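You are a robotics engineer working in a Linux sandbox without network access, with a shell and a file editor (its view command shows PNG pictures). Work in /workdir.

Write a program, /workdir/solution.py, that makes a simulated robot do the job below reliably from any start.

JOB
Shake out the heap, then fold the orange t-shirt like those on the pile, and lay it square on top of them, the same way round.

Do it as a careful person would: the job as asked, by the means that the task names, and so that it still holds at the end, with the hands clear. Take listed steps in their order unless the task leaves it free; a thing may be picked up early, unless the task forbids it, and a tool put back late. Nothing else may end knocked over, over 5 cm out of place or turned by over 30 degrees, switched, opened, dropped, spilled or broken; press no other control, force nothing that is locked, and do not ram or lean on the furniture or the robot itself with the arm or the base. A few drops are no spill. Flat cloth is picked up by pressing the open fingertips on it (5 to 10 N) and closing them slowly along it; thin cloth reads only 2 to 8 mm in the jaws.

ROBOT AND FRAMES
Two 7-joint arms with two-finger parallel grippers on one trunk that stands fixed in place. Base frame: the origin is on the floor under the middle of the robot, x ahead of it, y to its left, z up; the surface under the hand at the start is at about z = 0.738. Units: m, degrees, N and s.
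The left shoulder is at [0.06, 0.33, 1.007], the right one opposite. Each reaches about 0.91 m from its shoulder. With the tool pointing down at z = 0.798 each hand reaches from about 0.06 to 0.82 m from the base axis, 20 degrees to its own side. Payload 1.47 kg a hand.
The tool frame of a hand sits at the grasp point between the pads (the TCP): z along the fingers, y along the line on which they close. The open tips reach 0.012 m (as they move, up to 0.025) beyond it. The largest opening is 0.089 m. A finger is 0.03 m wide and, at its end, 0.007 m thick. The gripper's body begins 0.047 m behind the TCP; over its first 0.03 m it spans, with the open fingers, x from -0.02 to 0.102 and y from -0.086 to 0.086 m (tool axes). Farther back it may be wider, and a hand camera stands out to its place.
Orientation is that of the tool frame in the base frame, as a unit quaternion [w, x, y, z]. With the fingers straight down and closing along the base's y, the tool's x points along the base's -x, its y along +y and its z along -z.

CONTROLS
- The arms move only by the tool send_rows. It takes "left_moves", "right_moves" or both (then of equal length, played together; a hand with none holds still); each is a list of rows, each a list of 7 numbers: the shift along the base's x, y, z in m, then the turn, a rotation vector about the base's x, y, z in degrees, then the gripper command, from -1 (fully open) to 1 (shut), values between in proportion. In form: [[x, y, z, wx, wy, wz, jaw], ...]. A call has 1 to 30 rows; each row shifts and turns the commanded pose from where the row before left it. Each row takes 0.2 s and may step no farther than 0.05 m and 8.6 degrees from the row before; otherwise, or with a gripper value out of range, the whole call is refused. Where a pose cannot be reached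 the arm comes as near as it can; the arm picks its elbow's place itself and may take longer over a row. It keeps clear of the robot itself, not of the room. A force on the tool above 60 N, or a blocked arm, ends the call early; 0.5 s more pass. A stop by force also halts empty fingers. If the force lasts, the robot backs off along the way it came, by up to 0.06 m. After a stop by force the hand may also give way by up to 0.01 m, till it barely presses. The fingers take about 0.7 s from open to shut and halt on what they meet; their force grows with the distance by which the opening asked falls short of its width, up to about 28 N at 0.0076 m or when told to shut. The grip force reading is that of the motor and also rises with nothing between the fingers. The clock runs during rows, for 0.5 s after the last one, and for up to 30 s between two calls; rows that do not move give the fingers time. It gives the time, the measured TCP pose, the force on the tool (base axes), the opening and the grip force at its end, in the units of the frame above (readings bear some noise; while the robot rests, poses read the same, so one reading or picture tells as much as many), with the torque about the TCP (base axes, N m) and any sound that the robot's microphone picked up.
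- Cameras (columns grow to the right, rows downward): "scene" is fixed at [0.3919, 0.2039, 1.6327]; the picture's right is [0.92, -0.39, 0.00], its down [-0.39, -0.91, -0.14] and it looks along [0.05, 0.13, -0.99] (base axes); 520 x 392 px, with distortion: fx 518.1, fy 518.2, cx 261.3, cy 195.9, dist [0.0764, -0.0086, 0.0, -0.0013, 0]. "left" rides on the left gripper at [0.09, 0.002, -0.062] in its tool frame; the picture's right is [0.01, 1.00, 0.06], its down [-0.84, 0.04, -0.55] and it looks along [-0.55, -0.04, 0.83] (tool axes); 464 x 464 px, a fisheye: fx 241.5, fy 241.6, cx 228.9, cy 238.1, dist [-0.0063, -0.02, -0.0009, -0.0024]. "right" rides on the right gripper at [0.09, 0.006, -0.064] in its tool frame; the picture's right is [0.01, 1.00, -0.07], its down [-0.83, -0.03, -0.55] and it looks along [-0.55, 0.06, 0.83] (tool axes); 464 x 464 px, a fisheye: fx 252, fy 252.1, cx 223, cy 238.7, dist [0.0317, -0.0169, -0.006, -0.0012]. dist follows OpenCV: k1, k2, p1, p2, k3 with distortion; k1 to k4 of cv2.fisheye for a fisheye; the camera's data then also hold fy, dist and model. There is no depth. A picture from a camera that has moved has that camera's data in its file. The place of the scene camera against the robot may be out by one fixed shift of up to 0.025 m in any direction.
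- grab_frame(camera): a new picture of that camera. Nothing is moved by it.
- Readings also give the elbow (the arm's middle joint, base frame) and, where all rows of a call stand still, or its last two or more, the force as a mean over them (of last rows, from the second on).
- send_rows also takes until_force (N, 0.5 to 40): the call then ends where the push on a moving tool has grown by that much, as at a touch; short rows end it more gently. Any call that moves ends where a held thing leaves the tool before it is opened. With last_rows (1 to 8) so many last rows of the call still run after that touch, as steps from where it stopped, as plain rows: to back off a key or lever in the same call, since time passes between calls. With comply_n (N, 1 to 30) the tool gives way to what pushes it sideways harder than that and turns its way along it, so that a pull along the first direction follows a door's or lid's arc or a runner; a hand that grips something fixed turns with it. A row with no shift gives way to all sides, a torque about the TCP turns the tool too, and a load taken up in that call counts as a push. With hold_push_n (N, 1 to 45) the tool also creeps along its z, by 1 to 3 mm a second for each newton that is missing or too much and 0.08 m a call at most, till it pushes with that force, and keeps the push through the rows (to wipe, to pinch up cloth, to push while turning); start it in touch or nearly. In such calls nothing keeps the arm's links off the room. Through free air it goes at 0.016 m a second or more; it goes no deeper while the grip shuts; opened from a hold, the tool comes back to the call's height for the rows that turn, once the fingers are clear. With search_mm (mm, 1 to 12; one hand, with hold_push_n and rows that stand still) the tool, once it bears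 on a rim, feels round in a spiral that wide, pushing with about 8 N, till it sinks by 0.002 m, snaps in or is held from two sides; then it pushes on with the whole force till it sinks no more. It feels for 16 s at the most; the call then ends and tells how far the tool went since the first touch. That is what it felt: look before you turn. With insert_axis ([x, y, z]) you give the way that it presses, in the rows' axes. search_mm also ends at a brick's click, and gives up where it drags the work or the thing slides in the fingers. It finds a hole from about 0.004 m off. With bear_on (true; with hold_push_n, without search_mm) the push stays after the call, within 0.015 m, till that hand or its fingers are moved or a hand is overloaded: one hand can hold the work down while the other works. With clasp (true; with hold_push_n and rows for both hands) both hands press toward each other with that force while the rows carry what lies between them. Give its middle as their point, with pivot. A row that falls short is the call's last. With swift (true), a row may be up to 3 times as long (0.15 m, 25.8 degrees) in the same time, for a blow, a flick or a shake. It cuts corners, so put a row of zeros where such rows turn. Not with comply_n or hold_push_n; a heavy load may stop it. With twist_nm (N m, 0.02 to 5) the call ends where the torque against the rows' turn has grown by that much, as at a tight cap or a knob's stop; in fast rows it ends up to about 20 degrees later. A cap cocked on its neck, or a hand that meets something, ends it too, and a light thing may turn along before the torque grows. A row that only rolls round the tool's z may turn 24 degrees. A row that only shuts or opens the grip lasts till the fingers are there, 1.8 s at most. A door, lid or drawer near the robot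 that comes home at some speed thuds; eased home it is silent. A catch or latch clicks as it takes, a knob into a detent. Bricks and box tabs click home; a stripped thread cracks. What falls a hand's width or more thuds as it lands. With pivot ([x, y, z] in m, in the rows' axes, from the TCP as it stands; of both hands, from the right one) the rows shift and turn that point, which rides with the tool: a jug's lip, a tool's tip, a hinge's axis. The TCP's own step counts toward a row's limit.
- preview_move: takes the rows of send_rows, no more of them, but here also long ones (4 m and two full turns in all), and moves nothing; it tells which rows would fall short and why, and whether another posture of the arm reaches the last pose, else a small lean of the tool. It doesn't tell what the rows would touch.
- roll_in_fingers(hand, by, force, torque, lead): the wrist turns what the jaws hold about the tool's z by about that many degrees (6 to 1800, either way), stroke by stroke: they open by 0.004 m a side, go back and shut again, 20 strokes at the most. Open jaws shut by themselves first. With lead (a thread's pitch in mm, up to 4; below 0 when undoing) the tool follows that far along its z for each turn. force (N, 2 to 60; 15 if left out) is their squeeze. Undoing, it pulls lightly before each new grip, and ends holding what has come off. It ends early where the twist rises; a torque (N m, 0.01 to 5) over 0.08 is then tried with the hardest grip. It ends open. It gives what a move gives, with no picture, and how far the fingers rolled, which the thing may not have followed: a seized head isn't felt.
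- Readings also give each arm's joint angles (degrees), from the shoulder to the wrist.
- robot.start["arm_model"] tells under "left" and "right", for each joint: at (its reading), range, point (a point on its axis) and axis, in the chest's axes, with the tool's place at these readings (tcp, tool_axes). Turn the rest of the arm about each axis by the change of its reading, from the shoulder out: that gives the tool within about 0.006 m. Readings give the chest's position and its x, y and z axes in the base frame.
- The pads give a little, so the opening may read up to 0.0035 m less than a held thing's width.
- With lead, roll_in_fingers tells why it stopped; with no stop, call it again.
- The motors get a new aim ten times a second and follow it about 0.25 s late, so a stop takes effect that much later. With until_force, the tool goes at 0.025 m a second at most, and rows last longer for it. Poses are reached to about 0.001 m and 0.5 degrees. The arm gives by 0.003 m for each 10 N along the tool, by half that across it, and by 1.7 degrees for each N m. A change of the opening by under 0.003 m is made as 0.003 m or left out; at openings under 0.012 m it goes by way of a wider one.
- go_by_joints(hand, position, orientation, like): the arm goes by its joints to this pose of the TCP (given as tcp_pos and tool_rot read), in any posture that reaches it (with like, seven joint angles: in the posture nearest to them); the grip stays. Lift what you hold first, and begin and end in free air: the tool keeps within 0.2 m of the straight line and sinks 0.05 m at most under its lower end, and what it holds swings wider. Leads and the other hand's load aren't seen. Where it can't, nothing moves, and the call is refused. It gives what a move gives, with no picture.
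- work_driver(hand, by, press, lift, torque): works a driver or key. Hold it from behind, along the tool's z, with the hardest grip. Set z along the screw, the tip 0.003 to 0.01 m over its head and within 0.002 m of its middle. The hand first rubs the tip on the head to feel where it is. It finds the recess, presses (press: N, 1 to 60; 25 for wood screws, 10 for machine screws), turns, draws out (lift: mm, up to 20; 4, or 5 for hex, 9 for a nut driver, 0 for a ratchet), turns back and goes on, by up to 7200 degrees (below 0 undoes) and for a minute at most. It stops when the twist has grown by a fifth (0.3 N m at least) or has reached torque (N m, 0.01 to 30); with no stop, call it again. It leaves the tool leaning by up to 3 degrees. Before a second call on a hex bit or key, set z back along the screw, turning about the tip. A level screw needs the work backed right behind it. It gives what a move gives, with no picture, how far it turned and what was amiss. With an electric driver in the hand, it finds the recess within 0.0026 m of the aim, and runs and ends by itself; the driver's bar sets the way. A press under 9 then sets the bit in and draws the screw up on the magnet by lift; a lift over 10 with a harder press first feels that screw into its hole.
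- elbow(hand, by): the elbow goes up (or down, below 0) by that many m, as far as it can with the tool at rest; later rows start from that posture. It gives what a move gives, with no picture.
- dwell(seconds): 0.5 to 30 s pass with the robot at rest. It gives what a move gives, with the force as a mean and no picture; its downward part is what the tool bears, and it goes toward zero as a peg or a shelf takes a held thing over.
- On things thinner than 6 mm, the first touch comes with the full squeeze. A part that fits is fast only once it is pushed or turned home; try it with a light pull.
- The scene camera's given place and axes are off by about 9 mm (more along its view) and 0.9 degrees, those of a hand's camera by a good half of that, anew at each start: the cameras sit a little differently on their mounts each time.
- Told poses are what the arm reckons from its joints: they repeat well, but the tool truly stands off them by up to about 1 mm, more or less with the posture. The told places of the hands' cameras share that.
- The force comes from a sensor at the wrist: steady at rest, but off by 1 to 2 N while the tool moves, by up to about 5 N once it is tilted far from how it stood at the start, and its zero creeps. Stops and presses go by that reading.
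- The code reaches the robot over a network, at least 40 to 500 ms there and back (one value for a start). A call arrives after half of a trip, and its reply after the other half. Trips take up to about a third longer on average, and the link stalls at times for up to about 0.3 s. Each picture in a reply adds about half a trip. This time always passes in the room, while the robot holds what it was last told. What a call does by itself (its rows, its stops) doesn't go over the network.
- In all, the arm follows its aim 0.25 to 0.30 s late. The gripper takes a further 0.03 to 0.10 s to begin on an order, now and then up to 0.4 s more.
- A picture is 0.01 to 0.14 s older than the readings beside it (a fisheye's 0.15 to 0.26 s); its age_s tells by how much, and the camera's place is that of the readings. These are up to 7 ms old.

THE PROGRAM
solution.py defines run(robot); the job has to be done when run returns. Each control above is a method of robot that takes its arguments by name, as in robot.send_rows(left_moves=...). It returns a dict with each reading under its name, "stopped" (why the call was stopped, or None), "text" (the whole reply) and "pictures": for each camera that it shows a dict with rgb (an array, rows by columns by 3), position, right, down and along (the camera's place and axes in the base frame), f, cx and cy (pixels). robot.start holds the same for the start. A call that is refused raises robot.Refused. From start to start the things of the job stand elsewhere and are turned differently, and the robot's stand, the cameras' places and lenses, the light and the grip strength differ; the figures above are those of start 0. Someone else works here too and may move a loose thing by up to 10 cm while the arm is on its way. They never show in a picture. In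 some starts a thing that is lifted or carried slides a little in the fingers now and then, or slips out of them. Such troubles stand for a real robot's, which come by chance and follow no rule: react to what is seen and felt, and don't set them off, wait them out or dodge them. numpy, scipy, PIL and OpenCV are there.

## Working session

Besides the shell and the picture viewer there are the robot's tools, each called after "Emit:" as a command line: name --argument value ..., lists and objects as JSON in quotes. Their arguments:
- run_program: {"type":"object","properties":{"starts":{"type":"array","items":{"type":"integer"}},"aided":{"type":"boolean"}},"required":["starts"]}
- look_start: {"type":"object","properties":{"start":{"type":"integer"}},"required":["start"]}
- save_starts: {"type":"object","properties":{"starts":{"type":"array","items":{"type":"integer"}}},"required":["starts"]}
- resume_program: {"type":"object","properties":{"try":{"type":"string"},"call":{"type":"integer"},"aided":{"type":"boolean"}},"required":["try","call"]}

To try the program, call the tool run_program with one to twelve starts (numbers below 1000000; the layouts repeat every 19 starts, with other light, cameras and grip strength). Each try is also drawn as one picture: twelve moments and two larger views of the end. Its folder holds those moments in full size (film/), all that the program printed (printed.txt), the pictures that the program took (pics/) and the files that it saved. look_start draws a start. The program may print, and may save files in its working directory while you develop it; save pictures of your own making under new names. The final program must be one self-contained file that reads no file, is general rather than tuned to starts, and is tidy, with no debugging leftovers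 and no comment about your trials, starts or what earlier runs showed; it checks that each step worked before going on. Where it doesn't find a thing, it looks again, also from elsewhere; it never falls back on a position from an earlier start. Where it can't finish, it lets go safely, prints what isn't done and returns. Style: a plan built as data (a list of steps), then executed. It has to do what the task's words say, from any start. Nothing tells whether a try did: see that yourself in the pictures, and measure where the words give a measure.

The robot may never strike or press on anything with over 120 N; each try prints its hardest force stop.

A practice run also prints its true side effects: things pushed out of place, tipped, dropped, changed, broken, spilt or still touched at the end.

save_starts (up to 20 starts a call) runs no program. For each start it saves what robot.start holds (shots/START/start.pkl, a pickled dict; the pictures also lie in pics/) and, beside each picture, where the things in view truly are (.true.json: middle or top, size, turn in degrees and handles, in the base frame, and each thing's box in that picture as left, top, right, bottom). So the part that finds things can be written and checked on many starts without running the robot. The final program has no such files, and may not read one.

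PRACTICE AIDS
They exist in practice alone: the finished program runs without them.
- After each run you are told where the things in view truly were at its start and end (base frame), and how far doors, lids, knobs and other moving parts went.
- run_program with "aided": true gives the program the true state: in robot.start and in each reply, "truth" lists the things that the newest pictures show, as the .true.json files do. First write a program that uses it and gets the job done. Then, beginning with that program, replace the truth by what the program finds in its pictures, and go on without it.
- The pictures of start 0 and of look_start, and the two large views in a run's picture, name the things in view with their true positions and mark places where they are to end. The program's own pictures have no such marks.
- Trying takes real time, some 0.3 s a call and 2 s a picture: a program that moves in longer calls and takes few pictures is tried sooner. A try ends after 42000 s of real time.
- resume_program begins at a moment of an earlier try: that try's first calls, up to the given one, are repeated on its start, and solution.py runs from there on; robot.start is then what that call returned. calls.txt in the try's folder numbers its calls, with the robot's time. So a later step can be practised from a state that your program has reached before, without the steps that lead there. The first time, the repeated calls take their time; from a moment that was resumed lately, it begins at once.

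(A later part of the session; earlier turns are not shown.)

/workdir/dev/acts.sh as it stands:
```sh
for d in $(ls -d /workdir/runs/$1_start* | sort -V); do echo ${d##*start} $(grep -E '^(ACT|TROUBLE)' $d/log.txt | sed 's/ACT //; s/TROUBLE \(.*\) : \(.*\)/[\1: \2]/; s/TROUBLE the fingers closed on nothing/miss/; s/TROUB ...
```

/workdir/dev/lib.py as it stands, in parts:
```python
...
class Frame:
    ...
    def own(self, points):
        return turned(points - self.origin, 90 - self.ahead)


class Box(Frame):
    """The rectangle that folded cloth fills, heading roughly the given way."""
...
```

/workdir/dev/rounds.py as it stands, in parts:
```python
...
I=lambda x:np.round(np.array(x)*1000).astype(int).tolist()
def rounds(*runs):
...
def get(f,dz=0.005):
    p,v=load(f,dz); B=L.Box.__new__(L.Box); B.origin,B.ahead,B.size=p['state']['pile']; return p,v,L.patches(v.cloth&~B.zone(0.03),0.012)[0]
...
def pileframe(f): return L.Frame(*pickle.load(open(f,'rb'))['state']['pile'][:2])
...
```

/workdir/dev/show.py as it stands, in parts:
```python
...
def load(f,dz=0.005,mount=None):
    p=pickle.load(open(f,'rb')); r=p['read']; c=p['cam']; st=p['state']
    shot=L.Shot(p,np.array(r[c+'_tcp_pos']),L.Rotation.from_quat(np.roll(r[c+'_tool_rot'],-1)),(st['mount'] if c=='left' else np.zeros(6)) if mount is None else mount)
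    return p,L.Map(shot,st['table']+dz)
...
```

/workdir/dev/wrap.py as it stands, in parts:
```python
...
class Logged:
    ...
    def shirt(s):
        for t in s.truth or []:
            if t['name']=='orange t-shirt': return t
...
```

View /tmp/m.png

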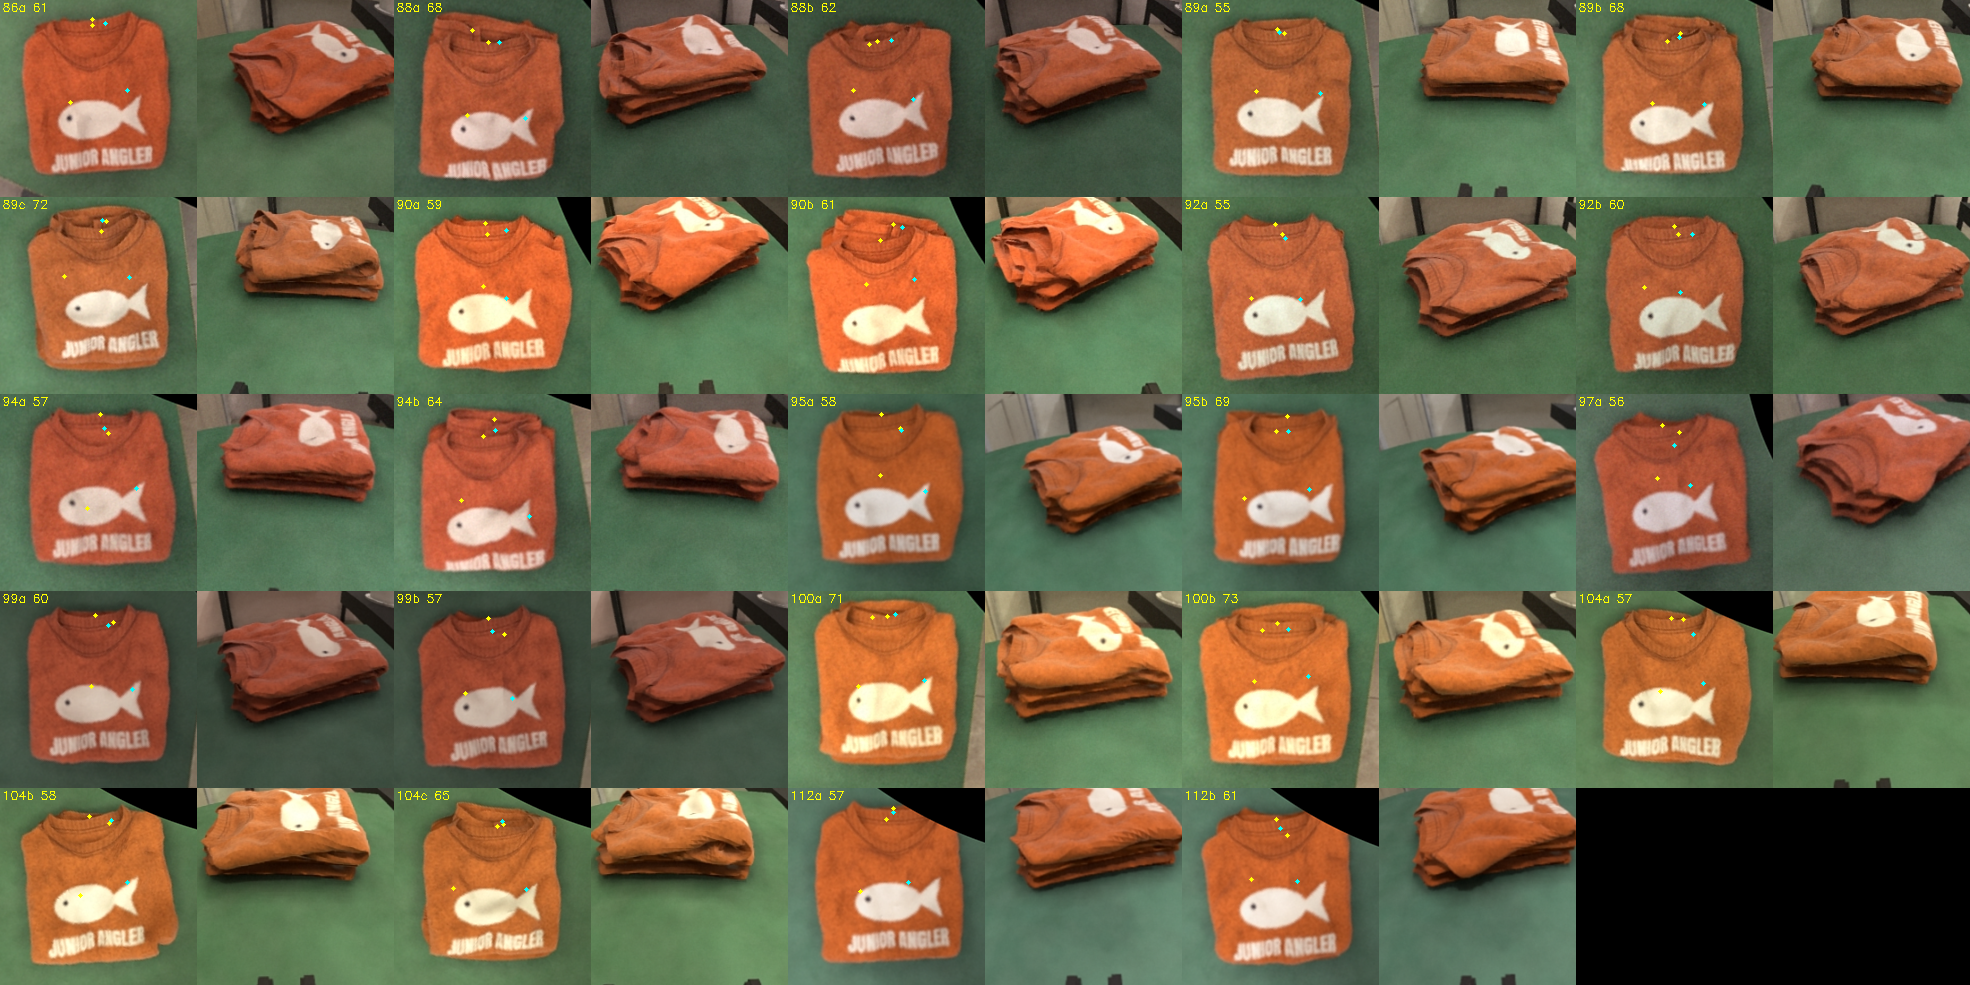

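```bash
cd /workdir; python3 dev/t_fin.py 019 > /tmp/fin.txt 2>&1; python3 - <<'E'
import re
rows=[];cur=None
for l in open('/tmp/fin.txt'):
    w=l.split()
    if w[2]=='lay_on_pile': cur=[];rows.append((w[0],cur))
    h=re.search(r' h (\d+)',l); n=re.search(r'neck \[\s*(-?\d+)\s+(-?\d+)',l); s=re.search(r'seen \[(.*?)\] print (\d+) \[(.*?)\]',l)
    v=list(map(int,s.group(1).split())); pr=list(map(int,s.group(3).split()))
    cur.append((w[2][0],int(h.group(1)),v,int(n.group(2)),pr))
for n,c in rows:
    print(n.rjust(3),'h',' '.join(f'{k[0]}{k[1]}' for k in c).ljust(28),'w',' '.join(f'{k[2][0]}/{k[2][2]}' for k in c).ljust(40),'top',' '.join(f'{k[2][1]}' for k in c).ljust(20),'neck',c[0][3],c[-1][3],'pr',c[0][4],c[-1][4])
E
grep -h "CHECK packet" runs/019_start*/log.txt | awk 'NR%3==0' | cut -c1-120 | head -30; grep -h "^pile" runs/019_start*/log.txt | awk 'NR%3==0' | cut -c1-100 | head -14
```

```text
 86 h l89 p86 p82 s82 s63 s61 c61  w 6/11 3/11 5/12 6/11 5/11 6/11 6/11       top 0 0 1 0 2 9 10       neck 95 112 pr [6, -51] [1, -46]
 88 h l87 p72 p68 s68 c68          w 6/12 4/4 4/6 5/6 5/6                     top 10 10 9 9 9          neck 86 82 pr [4, -50] [4, -56]
 88 h l81 p78 p75 s71 s62 c62      w -2/12 -2/15 -1/16 -1/15 0/16 -1/16       top 0 -1 -1 -1 -1 -1     neck 74 86 pr [-4, -48] [-6, -45]
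 89 h l81 p70 p69 s69 s56 c56      w 3/5 2/1 2/2 3/2 4/2 4/2                  top -1 0 -1 0 1 1        neck 97 100 pr [-8, -52] [-3, -45]
 89 h l75 p71 p70 s69 c69          w 3/9 3/10 4/7 3/8 4/8                     top 7 7 7 8 8            neck 77 87 pr [-6, -41] [-4, -43]
 89 h l84 p80 p79 s73 c73          w 5/1 5/2 4/3 5/6 5/6                      top 17 17 17 17 17       neck 87 96 pr [15, -34] [11, -35]
 90 h l77 p68 p66 s65 s58 s59 c60  w 14/12 14/11 14/13 15/12 14/14 15/14 16/14 top 1 0 0 1 0 0 0        neck 83 95 pr [2, -58] [-2, -42]
 90 h l71 p66 p62 s62 c62          w 8/16 8/18 6/19 7/18 7/19                 top 12 12 12 12 12       neck 79 77 pr [4, -47] [1, -51]
 92 h l74 p69 p65 s63 s56 s55 c56  w 16/1 10/3 7/5 8/4 9/3 8/4 8/6            top 1 0 2 1 2 1 2        neck 80 100 pr [9, -61] [5, -45]
 92 h l75 p69 p64 s61 s61 s61 c61  w 3/1 0/0 -2/4 0/4 1/4 0/5 4/3             top 1 1 -1 1 1 0 3       neck 90 100 pr [5, -44] [8, -46]
 94 h l76 p66 p66 s66 s57 c57      w 12/2 13/-4 13/-2 12/0 12/0 13/1          top 6 4 0 0 5 5          neck 104 109 pr [3, -45] [2, -36]
 94 h l67 p69 p67 s64 c64          w -3/8 -3/5 -4/5 -3/6 -3/6                 top 9 9 8 8 9            neck 83 77 pr [-2, -51] [-2, -54]
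 95 h l81 p73 p72 s72 s58 c58      w 19/8 16/3 15/6 16/5 16/6 16/6            top 6 6 2 2 12 12        neck 91 104 pr [0, -42] [0, -38]
 95 h l75 p72 p70 s69 c69          w -3/10 -3/5 -2/4 1/5 2/4                  top 9 9 8 8 8            neck 113 111 pr [11, -34] [11, -40]
 97 h l77 p67 p67 s68 s56 s57 c57  w 13/8 10/11 9/16 9/12 8/13 10/15 10/15    top 0 1 0 0 0 -1 -1      neck 80 96 pr [4, -52] [-1, -41]
 99 h l79 p70 p69 s69 s61 c61      w 6/9 5/2 6/3 5/3 6/5 6/5                  top 6 4 1 2 6 6          neck 95 104 pr [-1, -42] [-1, -38]
 99 h l65 p63 p59 s57 s58 c58      w 12/4 9/7 10/7 11/9 10/12 10/11           top 3 3 1 1 7 7          neck 94 103 pr [8, -53] [4, -42]
100 h l82 p73 p72 s72 c72          w 5/7 1/3 3/4 4/3 4/3                      top 15 13 13 13 13       neck 108 105 pr [2, -31] [4, -35]
100 h l77 p76 p74 s74 c74          w 7/16 5/16 5/19 5/17 5/17                 top 10 10 10 11 11       neck 102 97 pr [-4, -42] [-5, -45]
104 h l88 p71 p70 s71 s58 c58      w 12/14 9/8 10/8 10/9 12/9 13/8            top 1 0 -1 -1 2 3        neck 91 101 pr [-12, -42] [-6, -45]
104 h l69 p65 p62 s62 s59 c59      w 22/8 22/10 20/14 18/15 19/16 19/16       top -1 -1 -2 -2 5 5      neck 91 102 pr [-1, -52] [-5, -42]
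104 h l77 p68 p66 s66 c66          w 6/6 3/7 3/6 4/7 4/7                      top 10 10 11 10 11       neck 85 90 pr [9, -43] [3, -46]
112 h l79 p78 p76 s77 s58 s58 c58  w 17/5 13/1 11/5 11/3 11/3 11/3 11/3       top -1 -1 -1 -1 -1 5 7   neck 97 110 pr [18, -54] [12, -38]
112 h l76 p65 p64 s61 s61 s62 c62  w 11/8 7/10 6/14 9/14 7/14 7/14 7/16       top 0 0 0 0 0 0 0        neck 82 90 pr [5, -52] [2, -47]
CHECK packet [0.3659 0.3925] -181.6485 [0.1775 0.2102] 0.9914 0.0103
CHECK packet [0.3889 0.3878] -173.034 [0.1855 0.2115] 0.9767 0.0141
CHECK packet [0.3888 0.4133] 174.4908 [0.1792 0.21  ] 0.9812 0.013
CHECK packet [0.3918 0.4068] 172.8407 [0.1837 0.2067] 0.9866 0.0107
CHECK packet [0.3839 0.41  ] 168.1366 [0.1723 0.2057] 0.9812 0.0126
CHECK packet [0.4592 0.4182] 156.8382 [0.1893 0.2209] 0.9891 0.0096
CHECK packet [0.4666 0.4771] 162.0308 [0.1849 0.22  ] 0.9732 0.0127
CHECK packet [0.4557 0.4841] 161.5244 [0.1774 0.221 ] 0.9732 0.0138
CHECK packet [0.3998 0.4333] 173.74 [0.1802 0.2154] 0.9861 0.0098
CHECK packet [0.4432 0.4057] 176.8521 [0.178  0.2147] 0.9882 0.0116
CHECK packet [0.4554 0.4062] 173.1317 [0.1774 0.2193] 0.9847 0.0123
CHECK packet [0.3791 0.3822] -176.0116 [0.1781 0.2126] 0.9832 0.0106
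CHECK packet [0.3789 0.3827] 178.2734 [0.1826 0.2041] 0.9805 0.0116
CHECK packet [0.367  0.3835] -181.6922 [0.1781 0.2076] 0.9399 0.0117
CHECK packet [0.3976 0.4261] 177.8107 [0.1973 0.2132] 0.9577 0.0115
CHECK packet [0.384  0.4172] 180.2493 [0.1879 0.2102] 0.97 0.0132
CHECK packet [0.4064 0.4071] 174.8327 [0.177  0.2152] 0.9868 0.0111
CHECK packet [0.4093 0.3896] 177.7776 [0.1768 0.2085] 0.9649 0.0091
CHECK packet [0.3973 0.3973] -179.3548 [0.1789 0.2188] 0.991 0.0085
CHECK packet [0.3907 0.4014] 177.7058 [0.1723 0.2088] 0.9919 0.0126
CHECK packet [0.4384 0.3775] 177.8159 [0.1839 0.2194] 0.9881 0.0114
CHECK packet [0.4397 0.4121] 174.1825 [0.1693 0.2159] 0.9847 0.0089
CHECK packet [0.3954 0.4204] 174.9647 [0.1792 0.2142] 0.9782 0.0121
CHECK packet [0.3928 0.4336] 178.3398 [0.1828 0.2131] 0.9772 0.0132
CHECK packet [0.3858 0.4452] 178.468 [0.18   0.2166] 0.9861 0.0142
pile [ 0.3978 -0.0016] 4.3876 [0.1768 0.2091] 0.7761 table 0.7394
pile [0.4402 0.0322] -15.9281 [0.1767 0.2066] 0.7711 table 0.7423
pile [0.4969 0.1269] 0.195 [0.1797 0.2084] 0.7766 table 0.7384
pile [0.3932 0.0687] 20.7793 [0.18   0.2105] 0.7779 table 0.7418
pile [0.5468 0.0169] 13.0614 [0.1771 0.2068] 0.7694 table 0.7326
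pile [ 0.4345 -0.0069] -8.1464 [0.1754 0.2047] 0.771 table 0.7352
pile [0.4237 0.0655] 22.0461 [0.1808 0.2117] 0.7768 table 0.7411
pile [0.5172 0.0348] 18.9483 [0.1804 0.2112] 0.786 table 0.7501
pile [ 0.465  -0.0212] -12.4484 [0.1819 0.2122] 0.7818 table 0.746
pile [0.4817 0.0711] 16.2162 [0.177  0.2119] 0.7678 table 0.7389
pile [0.4353 0.0745] 28.736 [0.1807 0.2115] 0.7855 table 0.7502
pile [0.4174 0.0654] 13.787 [0.1754 0.2062] 0.7701 table 0.7391
```

```bash
cd /workdir; for s in 88 89 90 94 104; do echo $s $(grep -h "^smooth" runs/019_start$s/log.txt | cut -d' ' -f2); done; python3 dev/rounds.py lay 019 1.0 88a 89b 90b 94b 104b 100b
```

```text
88 0.0185 0.0099 0.0015
89 0.0098 0.0002 0.0113 -0.0058
90 0.02 0.0125 0.0052 0.0138
94 0.0031 -0.0069 0.02
104 0.0062 0.0002 0.0074 -0.0027 0.0045
```

View /tmp/m.png

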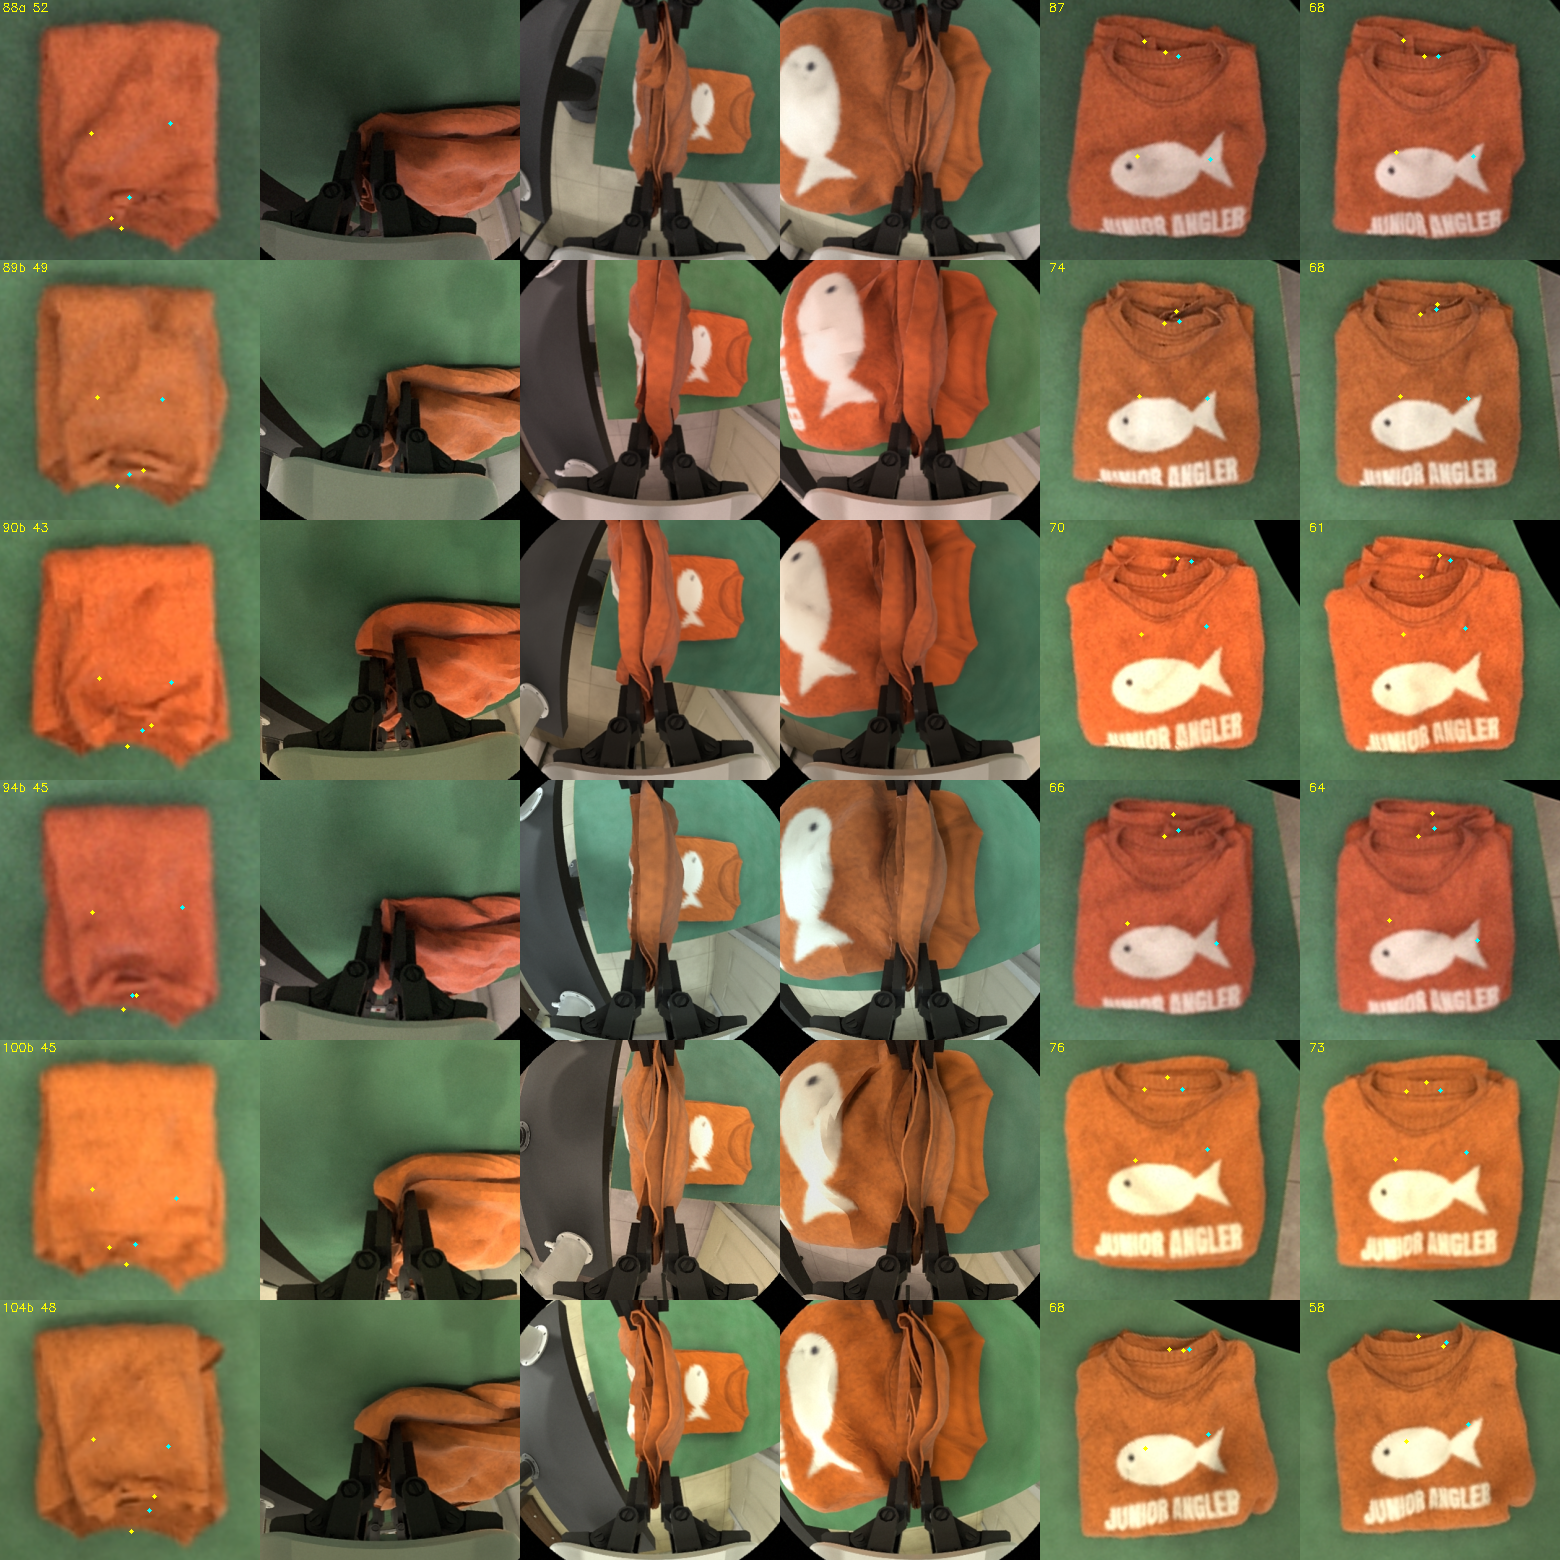

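```bash
cd /workdir; cat > dev/t_hem.py <<'E'
import sys,glob,re,pickle,numpy as np
sys.path.insert(0,'/workdir/dev')
from rounds import *
for r in rounds(sys.argv[1]):
    if 'check_stack' not in r: continue
    f=r['lay_on_pile'][0]; p,v,m=get(f); B=L.Box(m,170,3); t=shirt(p)
    out=['table neck %d hem %s'%(1000*B.own(np.array(t['neck'][:2]))[1],I(sorted(B.own(np.array(t['own_corners'])[:,:2])[:,1])[2:]))]
    for f in [r['lay_on_pile_stack'][-1]]+r['smooth_collar']:
        p=pickle.load(open(f,'rb')); t=shirt(p); P=pileframe(f)
        out.append('%d %s'%(1000*P.own(np.array(t['neck'][:2]))[1],I(sorted(P.own(np.array(t['own_corners'])[:,:2])[:,1])[2:])))
    print(r['name'],I(B.size),' | '.join(out))
E
python3 dev/t_hem.py 019
```

```text
86a [180, 215] table neck 107 hem [81, 82] | 86 [88, 91] | 86 [86, 87] | 96 [91, 95] | 104 [96, 99]
88a [179, 215] table neck 99 hem [68, 90] | 77 [73, 89] | 73 [73, 90]
88b [177, 219] table neck 100 hem [61, 69] | 63 [64, 70] | 66 [63, 71] | 75 [71, 77]
89a [189, 214] table neck 102 hem [65, 83] | 87 [81, 82] | 81 [78, 82] | 91 [87, 88]
89b [187, 204] table neck 98 hem [79, 84] | 66 [69, 78] | 75 [80, 85]
89c [179, 206] table neck 100 hem [75, 88] | 75 [82, 88] | 84 [98, 99]
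90a [199, 213] table neck 101 hem [79, 82] | 74 [64, 72] | 70 [67, 71] | 81 [74, 79] | 88 [78, 83]
90b [192, 209] table neck 96 hem [74, 80] | 74 [89, 92] | 73 [90, 94]
92a [177, 215] table neck 104 hem [78, 78] | 72 [64, 72] | 71 [62, 70] | 80 [67, 74] | 86 [71, 77]
92b [181, 208] table neck 99 hem [73, 81] | 80 [72, 75] | 80 [73, 74] | 82 [76, 77] | 87 [78, 78]
94a [185, 220] table neck 104 hem [62, 75] | 97 [75, 79] | 91 [73, 76] | 103 [78, 85]
94b [176, 208] table neck 100 hem [86, 86] | 73 [79, 95] | 73 [81, 96]
95a [188, 218] table neck 104 hem [58, 75] | 90 [72, 79] | 88 [72, 79] | 103 [82, 85]
95b [169, 216] table neck 103 hem [65, 74] | 103 [81, 82] | 100 [80, 81]
97a [179, 214] table neck 102 hem [65, 72] | 73 [55, 70] | 71 [55, 72] | 81 [61, 78] | 89 [63, 79]
99a [185, 212] table neck 102 hem [73, 76] | 88 [79, 85] | 87 [77, 84] | 98 [84, 89]
99b [184, 216] table neck 105 hem [72, 79] | 83 [69, 71] | 85 [69, 71] | 93 [73, 77]
100a [181, 212] table neck 97 hem [79, 87] | 99 [98, 100] | 96 [95, 99]
100b [200, 215] table neck 94 hem [73, 82] | 92 [80, 80] | 87 [78, 80]
104a [180, 210] table neck 101 hem [82, 85] | 83 [58, 83] | 84 [59, 86] | 93 [73, 92]
104b [184, 207] table neck 101 hem [66, 81] | 80 [80, 80] | 80 [79, 81] | 93 [84, 88]
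104c [172, 206] table neck 99 hem [75, 81] | 81 [82, 85] | 79 [82, 86]
112a [197, 227] table neck 102 hem [65, 76] | 89 [82, 87] | 87 [80, 84] | 95 [84, 91] | 103 [89, 97]
112b [188, 224] table neck 99 hem [55, 67] | 73 [56, 62] | 71 [59, 66] | 80 [62, 70] | 84 [64, 72]
```

```bash
cd /workdir; for s in 86 104; do grep -n -B6 "TROUBLE an arm was stopped" runs/019_start$s/log.txt | grep -v TRUTH | cut -c1-330 | head -24; done; bash dev/acts.sh 019 | grep ^112 | cut -c180-500; grep -h bring_near runs/019_start112/log.txt | grep -v real
```

```text
202-[141] spread/shake_open/pinch real 29 t=314.4  l:[0.3906, 0.56, 0.7681] F[-2.4, 0.2, 7.1] w0.0032 q[-42, 10, 7, 143, -2, 26, 53] r:[0.3485, 0.3004, 0.7716] F[-2.3, -0.9, 5.5] w0.004 q[50, 56, 23, 70, -21, 52, -12]
203-[142] spread/shake_open/carry real 64 t=317.1  l:[0.462, 0.5225, 1.1431] F[-0.2, -0.1, -0.6] w0.0032 q[-37, -4, 11, 93, 1, 92, 59] r:[0.4191, 0.2708, 1.1409] F[-0.3, -0.5, 0.0] w0.0036 q[41, 30, 28, 61, -14, 66, -20]
204-[143] spread/shake_open/carry real 75 t=319.4 stopped in row 8 (right hand): the force on the tool changed by as much as was asked; the  l:[0.467, 0.5421, 1.1452] F[-0.5, -3.0, -0.6] w0.0032 q[-38, -1, 10, 89, 0, 93, 58] r:[0.4147, 0.253, 1.1442] F[0.7, 2.4, -0.3] w0.0036 q[41, 30, 28, 58, -13, 73, -21]
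205-span 0.2864
206-[144] spread/shake_open real 42 t=321.5  l:[0.4679, 0.5557, 1.1605] F[-0.2, -1.2, -0.9] w0.0032 q[-36, 0, 8, 84, 0, 95, 56] r:[0.4194, 0.2723, 1.1567] F[0.4, 1.5, -1.2] w0.0036 q[42, 30, 27, 58, -14, 68, -20]
207-[145] spread/shake_open/carry real 138 t=328.4 stopped in row 29 (left hand): the arm was blocked (arm near the other arm); the commanded l:[0.3448, 0.5772, 0.7853] F[0.6, 0.1, -0.7] w0.0279 q[-50, 1, 5, 153, 65, 22, -19] r:[0.2942, 0.2946, 0.7854] F[-0.9, 0.5, 0.2] w0.0276 q[64, 42, 9, 94, -35, 32, 12] EXTRA['stops so far: 
208:TROUBLE an arm was stopped on its way
--
225-[155] spread/shake_open/pinch real 44 t=347.4  l:[0.3812, 0.5585, 0.7681] F[-2.5, 0.3, 6.2] w0.0032 q[-53, 10, 17, 145, -6, 26, 55] r:[0.3359, 0.289, 0.7708] F[-2.7, -0.6, 5.3] w0.004 q[59, 51, 9, 76, -7, 49, -16] EXTRA['stops so far: 1']
226-[156] spread/shake_open/carry real 52 t=350.0  l:[0.4639, 0.5304, 1.1433] F[0.0, -0.1, -0.8] w0.0032 q[-48, -4, 21, 92, 1, 92, 58] r:[0.4184, 0.2717, 1.1406] F[-0.8, -0.6, 0.0] w0.004 q[51, 28, 12, 60, -5, 66, -24] EXTRA['stops so far: 1']
227-[157] spread/shake_open/carry real 45 t=352.6 stopped in row 9 (right hand): the force on the tool changed by as much as was asked; the  l:[0.469, 0.5521, 1.1453] F[-0.6, -3.1, -0.6] w0.0032 q[-49, 0, 20, 88, 0, 92, 56] r:[0.4144, 0.2502, 1.1449] F[0.0, 2.3, 0.0] w0.004 q[50, 27, 12, 59, -4, 72, -24] EXTRA['stops so far: 1']
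228-span 0.2991
229-[158] spread/shake_open real 38 t=354.8  l:[0.4694, 0.5677, 1.1617] F[-0.5, -1.7, -0.5] w0.0032 q[-47, 2, 17, 82, 0, 95, 55] r:[0.4184, 0.2721, 1.1626] F[-0.1, 0.8, 0.5] w0.004 q[50, 28, 13, 58, -6, 66, -23] EXTRA['stops so far: 1']
230-[159] spread/shake_open/carry real 124 t=361.8 stopped in row 30 (left hand): the arm was blocked (arm near the other arm); the commanded l:[0.344, 0.5905, 0.7875] F[0.5, 0.3, -0.6] w0.0283 q[-75, 2, 28, 152, 60, 23, -18] r:[0.2884, 0.2952, 0.7873] F[-1.4, 0.1, 0.1] w0.0279 q[73, 41, -2, 95, -23, 30, 6] EXTRA['stops so far: 
231:TROUBLE an arm was stopped on its way
--
338-[227] spread/shake_open/pinch real 31 t=516.3  l:[0.3753, 0.5797, 0.7681] F[-2.1, 0.0, 6.0] w0.0029 q[-43, 10, 4, 143, -1, 27, 46] r:[0.3228, 0.306, 0.7696] F[-2.4, -1.7, 5.8] w0.0029 q[67, 51, 0, 77, 4, 45, -20] EXTRA['stops so far: 2']
339-[228] spread/shake_open/carry real 74 t=519.0  l:[0.4652, 0.5363, 1.1434] F[0.1, 0.0, -1.0] w0.0029 q[-36, -3, 9, 91, 0, 92, 58] r:[0.4197, 0.271, 1.1445] F[-0.8, -0.5, -0.1] w0.0029 q[57, 28, 1, 60, 3, 66, -27] EXTRA['stops so far: 2']
340-[229] spread/shake_open/carry real 33 t=521.5 stopped in row 9 (left hand): the force on the tool changed by as much as was asked; the c l:[0.4694, 0.5557, 1.1454] F[-0.6, -2.9, -0.5] w0.0029 q[-37, 0, 8, 87, 0, 93, 56] r:[0.4143, 0.2532, 1.145] F[0.1, 2.7, -0.3] w0.0029 q[57, 28, 1, 58, 3, 72, -27] EXTRA['stops so far: 2']
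341-span 0.2998
342-[230] spread/shake_open real 31 t=524.5  l:[0.47, 0.5678, 1.1613] F[-0.1, -1.4, -0.7] w0.0029 q[-36, 2, 6, 82, 0, 95, 54] r:[0.4204, 0.2722, 1.1589] F[-0.4, 1.2, 0.0] w0.0029 q[56, 28, 3, 58, 2, 67, -26] EXTRA['stops so far: 2']
343-[231] spread/shake_open/carry real 67 t=531.4 stopped in row 29 (left hand): the arm was blocked (arm near the other arm); the commanded l:[0.3402, 0.5923, 0.7889] F[0.8, 0.7, -0.3] w0.0276 q[-51, 2, 4, 152, 61, 24, -19] r:[0.2871, 0.2972, 0.7876] F[-1.2, 0.7, 1.8] w0.0279 q[83, 41, -13, 98, -11, 23, 0] EXTRA['stops so far: 
344:TROUBLE an arm was stopped on its way
128-[88] spread/shake_open/pinch real 13 t=157.4  l:[0.3881, 0.5837, 0.7688] F[-2.2, 0.4, 5.6] w0.004 q[-42, 12, 4, 141, -2, 27, 43] r:[0.3253, 0.3053, 0.7704] F[-1.6, 0.3, 5.8] w0.0036 q[78, 52, -16, 76, 19, 46, -23]
129-[89] spread/shake_open/carry real 18 t=159.2  l:[0.4548, 0.5277, 1.143] F[0.1, 0.0, -0.5] w0.004 q[-37, -6, 9, 94, 1, 91, 54] r:[0.4103, 0.2608, 1.1434] F[0.6, 0.7, -0.7] w0.0036 q[71, 28, -20, 60, 15, 70, -29]
130-[90] spread/shake_open/carry real 23 t=161.7 stopped in row 10 (left hand): the force on the tool changed by as much as was asked; the  l:[0.4596, 0.5492, 1.1461] F[-0.5, -3.1, -0.5] w0.004 q[-37, -2, 8, 90, 0, 93, 53] r:[0.404, 0.2415, 1.1448] F[0.7, 2.8, -0.3] w0.0036 q[70, 27, -20, 59, 14, 76, -29]
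131-span 0.3049
132-[91] spread/shake_open real 23 t=163.8  l:[0.4617, 0.5642, 1.1625] F[-0.4, -1.4, -1.0] w0.004 q[-36, 0, 6, 84, 0, 95, 52] r:[0.4092, 0.2621, 1.162] F[0.9, 2.0, -0.6] w0.0036 q[71, 28, -20, 57, 15, 71, -28]
133-[92] spread/shake_open/carry real 84 t=170.7 stopped in row 30 (left hand): the arm was blocked (arm near the other arm); the commanded l:[0.3372, 0.5842, 0.7868] F[-0.3, 0.3, -1.0] w0.028 q[-62, 1, 16, 153, 63, 23, -23] r:[0.2826, 0.2836, 0.7861] F[-0.8, 1.0, 0.5] w0.0276 q[97, 42, -27, 102, 10, 21, -11] EXTRA['stops so far
134:TROUBLE an arm was stopped on its way
--
152-[103] spread/shake_open/pinch real 26 t=188.1  l:[0.3651, 0.5603, 0.7684] F[-1.6, 0.5, 4.5] w0.0032 q[-68, 8, 29, 147, -10, 25, 53] r:[0.3204, 0.2846, 0.7696] F[-1.2, 0.2, 5.8] w0.0036 q[67, 49, -1, 79, 3, 48, -19] EXTRA['stops so far: 1']
153-[104] spread/shake_open/carry real 30 t=190.6  l:[0.4548, 0.5279, 1.1446] F[0.0, 0.2, -0.2] w0.0032 q[-63, -6, 34, 93, 4, 92, 52] r:[0.4094, 0.2615, 1.1419] F[0.6, 0.0, -0.4] w0.0036 q[59, 26, 0, 61, 2, 68, -23] EXTRA['stops so far: 1']
154-[105] spread/shake_open/carry real 29 t=192.9 stopped in row 9 (left hand): the force on the tool changed by as much as was asked; the c l:[0.4591, 0.5463, 1.146] F[-0.4, -2.7, -0.3] w0.0032 q[-63, -3, 33, 90, 2, 93, 52] r:[0.4044, 0.2422, 1.1455] F[1.4, 3.2, -0.3] w0.0036 q[58, 26, 0, 59, 2, 75, -24] EXTRA['stops so far: 1'
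155-span 0.3013
156-[106] spread/shake_open real 22 t=194.8  l:[0.4608, 0.5612, 1.1606] F[-0.7, -2.2, -0.9] w0.0032 q[-60, 0, 30, 85, 0, 95, 52] r:[0.4097, 0.2629, 1.1575] F[1.0, 2.4, -1.7] w0.0036 q[57, 27, 3, 58, 1, 70, -23] EXTRA['stops so far: 1']
157-[107] spread/shake_open/carry real 85 t=202.1 stopped in row 30 (left hand): the arm was blocked (arm near the other arm); the commanded l:[0.3464, 0.5792, 0.7852] F[-0.2, 0.2, -0.6] w0.028 q[-42, 2, -2, 153, 66, 22, -23] r:[0.2932, 0.2821, 0.7856] F[-1.9, 1.0, 0.3] w0.0276 q[80, 40, -10, 98, -13, 27, 2] EXTRA['stops so far:
158:TROUBLE an arm was stopped on its way
the pile] R B L B R B C S S [bring it within reach of both hands: the folded shirt is not of the pile's size and shape] R B
bring_near 0.0626
bring_near -0.0098
bring_near 0.0428
bring_near -0.0142
```

```bash
cd /workdir; cat dev/parts/a_geom.py; grep -h "arm near" runs/019_start86/log.txt | head -1 | cut -c1-900; grep -rh "arm near" runs/019_start86/calls.txt | head -2 | cut -c1-500
```

```text
"""Shake out a crumpled t-shirt, fold it like those on the pile and lay it on top of them."""
from collections import namedtuple
from contextlib import suppress

import cv2
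import numpy as np
from scipy import ndimage as ndi
from scipy.optimize import least_squares
from scipy.spatial.transform import Rotation

HANDS = ("left", "right")
SHOULDER = {"left": np.array([0.06, 0.33, 1.007]), "right": np.array([0.06, -0.33, 1.007])}
WRIST_BACK, WRIST_SIDE = 0.247, 0.076   # from the TCP to the wrist, along and across the tool
LEAST_REACH, EASY_REACH, FULL_REACH = 0.16, 0.612, 0.638    # from the shoulder to the wrist
OPEN = 0.089
TIP = 0.0245                            # nearly shut fingertips, beyond the TCP


class Trouble(Exception):
    """A step did not give what it should."""


# ---------------------------------------------------------------- geometry

def norm(v):
    return np.linalg.norm(v, axis=-1)


def unit(v):
    v = np.asarray(v, float)
    return v / (norm(v)[..., None] + 1e-12)


def heading(v):
    v = np.asarray(v)
    return np.degrees(np.arctan2(v[..., 1], v[..., 0]))


def toward(degrees):
    return np.stack([np.cos(np.radians(degrees)), np.sin(np.radians(degrees))], -1)


def wrap(degrees, period=360):
    return (degrees + period / 2) % period - period / 2


def turned(points, degrees):
    c, s = toward(degrees)
    return np.asarray(points) @ np.array([[c, s], [-s, c]])


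def at(xy, z):
    return np.array([xy[0], xy[1], z], float)


def azimuth(hand, point):
    return float(heading(np.asarray(point)[:2] - SHOULDER[hand][:2]))


def finger_axis(tilt):
    """Where the fingers point when they lean from straight down by the vector tilt (degrees)."""
    lean = np.radians(norm(tilt))[..., None]
    return np.concatenate([unit(tilt) * np.sin(lean), -np.cos(lean)], -1)


def tool_turn(yaw, tilt):
    """The tool's orientation with its camera side toward yaw and its fingers leaning by tilt."""
    c, s = toward(yaw)
    upright = Rotation.from_matrix([[c, s, 0], [s, -c, 0], [0, 0, -1]])
    return Rotation.from_rotvec(np.radians([tilt[1], -tilt[0], 0])) * upright


def wrist_distance(hand, point, tilt):
    axis = finger_axis(np.asarray(tilt, float))
    flange = point - WRIST_BACK * axis - SHOULDER[hand]
    return norm(flange - WRIST_SIDE * unit(flange - axis * (flange * axis).sum(-1, keepdims=True)))


def tool_pose(hand, stance):
    """Pose for a stance (x, y, z, yaw, tilt x, tilt y), leaning out or in as far as the reach needs."""
    point, outward = np.array(stance[:3]), azimuth(hand, stance)
    leans = np.arange(-40, 80, 0.5)
    tilts = stance[4:] + leans[:, None] * toward(outward)
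    reach = wrist_distance(hand, point, tilts)
    best = np.argmin((reach - np.clip(reach, LEAST_REACH, EASY_REACH)) ** 2 + 4e-5 * np.abs(leans))
    point[:2] -= max(reach[best] - FULL_REACH, 0) * toward(outward)
    return point, tool_turn(outward + np.clip(stance[3] - outward, -160, 160), tilts[best])


def way(to=None, by=None, yaw=None, tilt=None, gap=None, rows=1):
    """A waypoint of one hand; whatever is left out stays as it is."""
    return dict(to=to, by=by, yaw=yaw, tilt=tilt, gap=gap, rows=rows)


# ---------------------------------------------------------------- arms

class Arms:
    """Turns waypoints into rows and keeps track of what each hand was told."""

    def __init__(self, robot):
        self.robot = robot
        self.reading = robot.start
        self.gap = {hand: OPEN for hand in HANDS}
        self.told, self.stance = {}, {}
        for hand in HANDS:
            self.adopt(hand)

    def place(self, hand):
        return np.array(self.reading[hand + "_tcp_pos"])

    def turn(self, hand):
        return Rotation.from_quat(np.roll(self.reading[hand + "_tool_rot"], -1))

    def width(self, hand):
        return self.reading[hand + "_grip_width"]

    def adopt(self, hand):
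        """Take the measured pose as the commanded one."""
        point, turn = self.place(hand), self.turn(hand)
        side, _, axis = turn.as_matrix().T
        tilt = unit(axis[:2]) * np.degrees(np.arccos(np.clip(-axis[2], -1, 1)))
        yaw = heading(Rotation.from_rotvec(np.radians([-tilt[1], tilt[0], 0])).apply(side))
        outward = azimuth(hand, point)
        self.told[hand] = point, turn
        self.stance[hand] = np.r_[point, outward + wrap(yaw - outward), tilt]

    def aim(self, hand, point):
        stance = self.stance[hand].copy()
        for key, part in (("to", slice(0, 3)), ("yaw", 3), ("tilt", slice(4, 6))):
            if point[key] is not None:
                stance[part] = point[key]
        if point["by"] is not None:
            stance[:3] += point["by"]
        return stance

    def rows_to(self, hand, goal, count):
        """Rows along the way to a stance; they also make up for how far the hand stands off its last one."""
        start, shares = self.stance[hand], np.linspace(0, 1, count + 1)
        poses = [tool_pose(hand, start + share * (goal - start)) for share in shares]
        off, askew = self.told[hand][0] - poses[0][0], (self.told[hand][1] * poses[0][1].inv()).as_rotvec()
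        poses = [(point + left * off, Rotation.from_rotvec(left * askew) * turn) for left, (point, turn) in zip(1 - shares, poses)]
        jaw = np.clip(1 - 2 * self.gap[hand] / OPEN, -1, 1)
        return np.array([[*(b[0] - a[0]), *np.degrees((b[1] * a[1].inv()).as_rotvec()), jaw]
                         for a, b in zip(poses, poses[1:])])

    def go(self, ways, **options):
        """Lead the hands through their waypoints together; tells why the move was stopped, if it was."""
        longest, widest = (0.147, 25.0) if options.get("swift") else (0.049, 8.4)
        rows = {hand: [] for hand in ways}
        for points in zip(*ways.values()):
            goals = {hand: self.aim(hand, point) for hand, point in zip(ways, points)}
            self.gap.update({hand: point["gap"] for hand, point in zip(ways, points) if point["gap"] is not None})
            count = max(point["rows"] for point in points)
            while True:
                legs = {hand: self.rows_to(hand, goal, count) for hand, goal in goals.items()}
                excess = max(max(norm(leg[:, :3]).max() / longest, norm(leg[:, 3:6]).max() / widest)
                             for leg in legs.values())
                if excess <= 1 or count > 120:
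                    break
                count = max(count + 1, int(0.9 * count * excess))
            for hand, goal in goals.items():
                rows[hand] += legs[hand].tolist()
                self.stance[hand], self.told[hand] = goal, tool_pose(hand, goal)
        for first in range(0, max(map(len, rows.values())), 30):
            moves = {hand + "_moves": rows[hand][first:first + 30] for hand in ways}
            self.reading = self.robot.send_rows(**moves, **options)
            stopped = self.reading["stopped"]
            if stopped:
                break
        for hand in ways:
            if stopped and self.width(hand) < 0.012:
                self.gap[hand] = 0
            if stopped or "out of reach" in self.reading["text"] or "hold_push_n" in options:
                self.adopt(hand)
            elif not options.get("swift") or np.abs(rows[hand][-1][:6]).max() < 1e-6:
                self.told[hand] = self.place(hand), self.turn(hand)
        return stopped

    def straighten(self, hand, point):
        """Go to a waypoint by the joints, with the elbow up and the wrist in the middle of its range."""
        stance = self.aim(hand, point)
        place, turn = tool_pose(hand, stance)
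        sign, outward = (1 if hand == "right" else -1), azimuth(hand, place)
        with suppress(self.robot.Refused):
            self.reading = self.robot.go_by_joints(
                hand=hand, position=place.tolist(), orientation=np.roll(turn.as_quat(), 1).tolist(),
                like=[sign * outward, 0, 0, 90, 0, 70, sign * (outward - float(stance[3]))])
            self.adopt(hand)


[145] spread/shake_open/carry real 138 t=328.4 stopped in row 29 (left hand): the arm was blocked (arm near the other arm); the commanded l:[0.3448, 0.5772, 0.7853] F[0.6, 0.1, -0.7] w0.0279 q[-50, 1, 5, 153, 65, 22, -19] r:[0.2942, 0.2946, 0.7854] F[-0.9, 0.5, 0.2] w0.0276 q[64, 42, 9, 94, -35, 32, 12] EXTRA['stops so far: 1']
```

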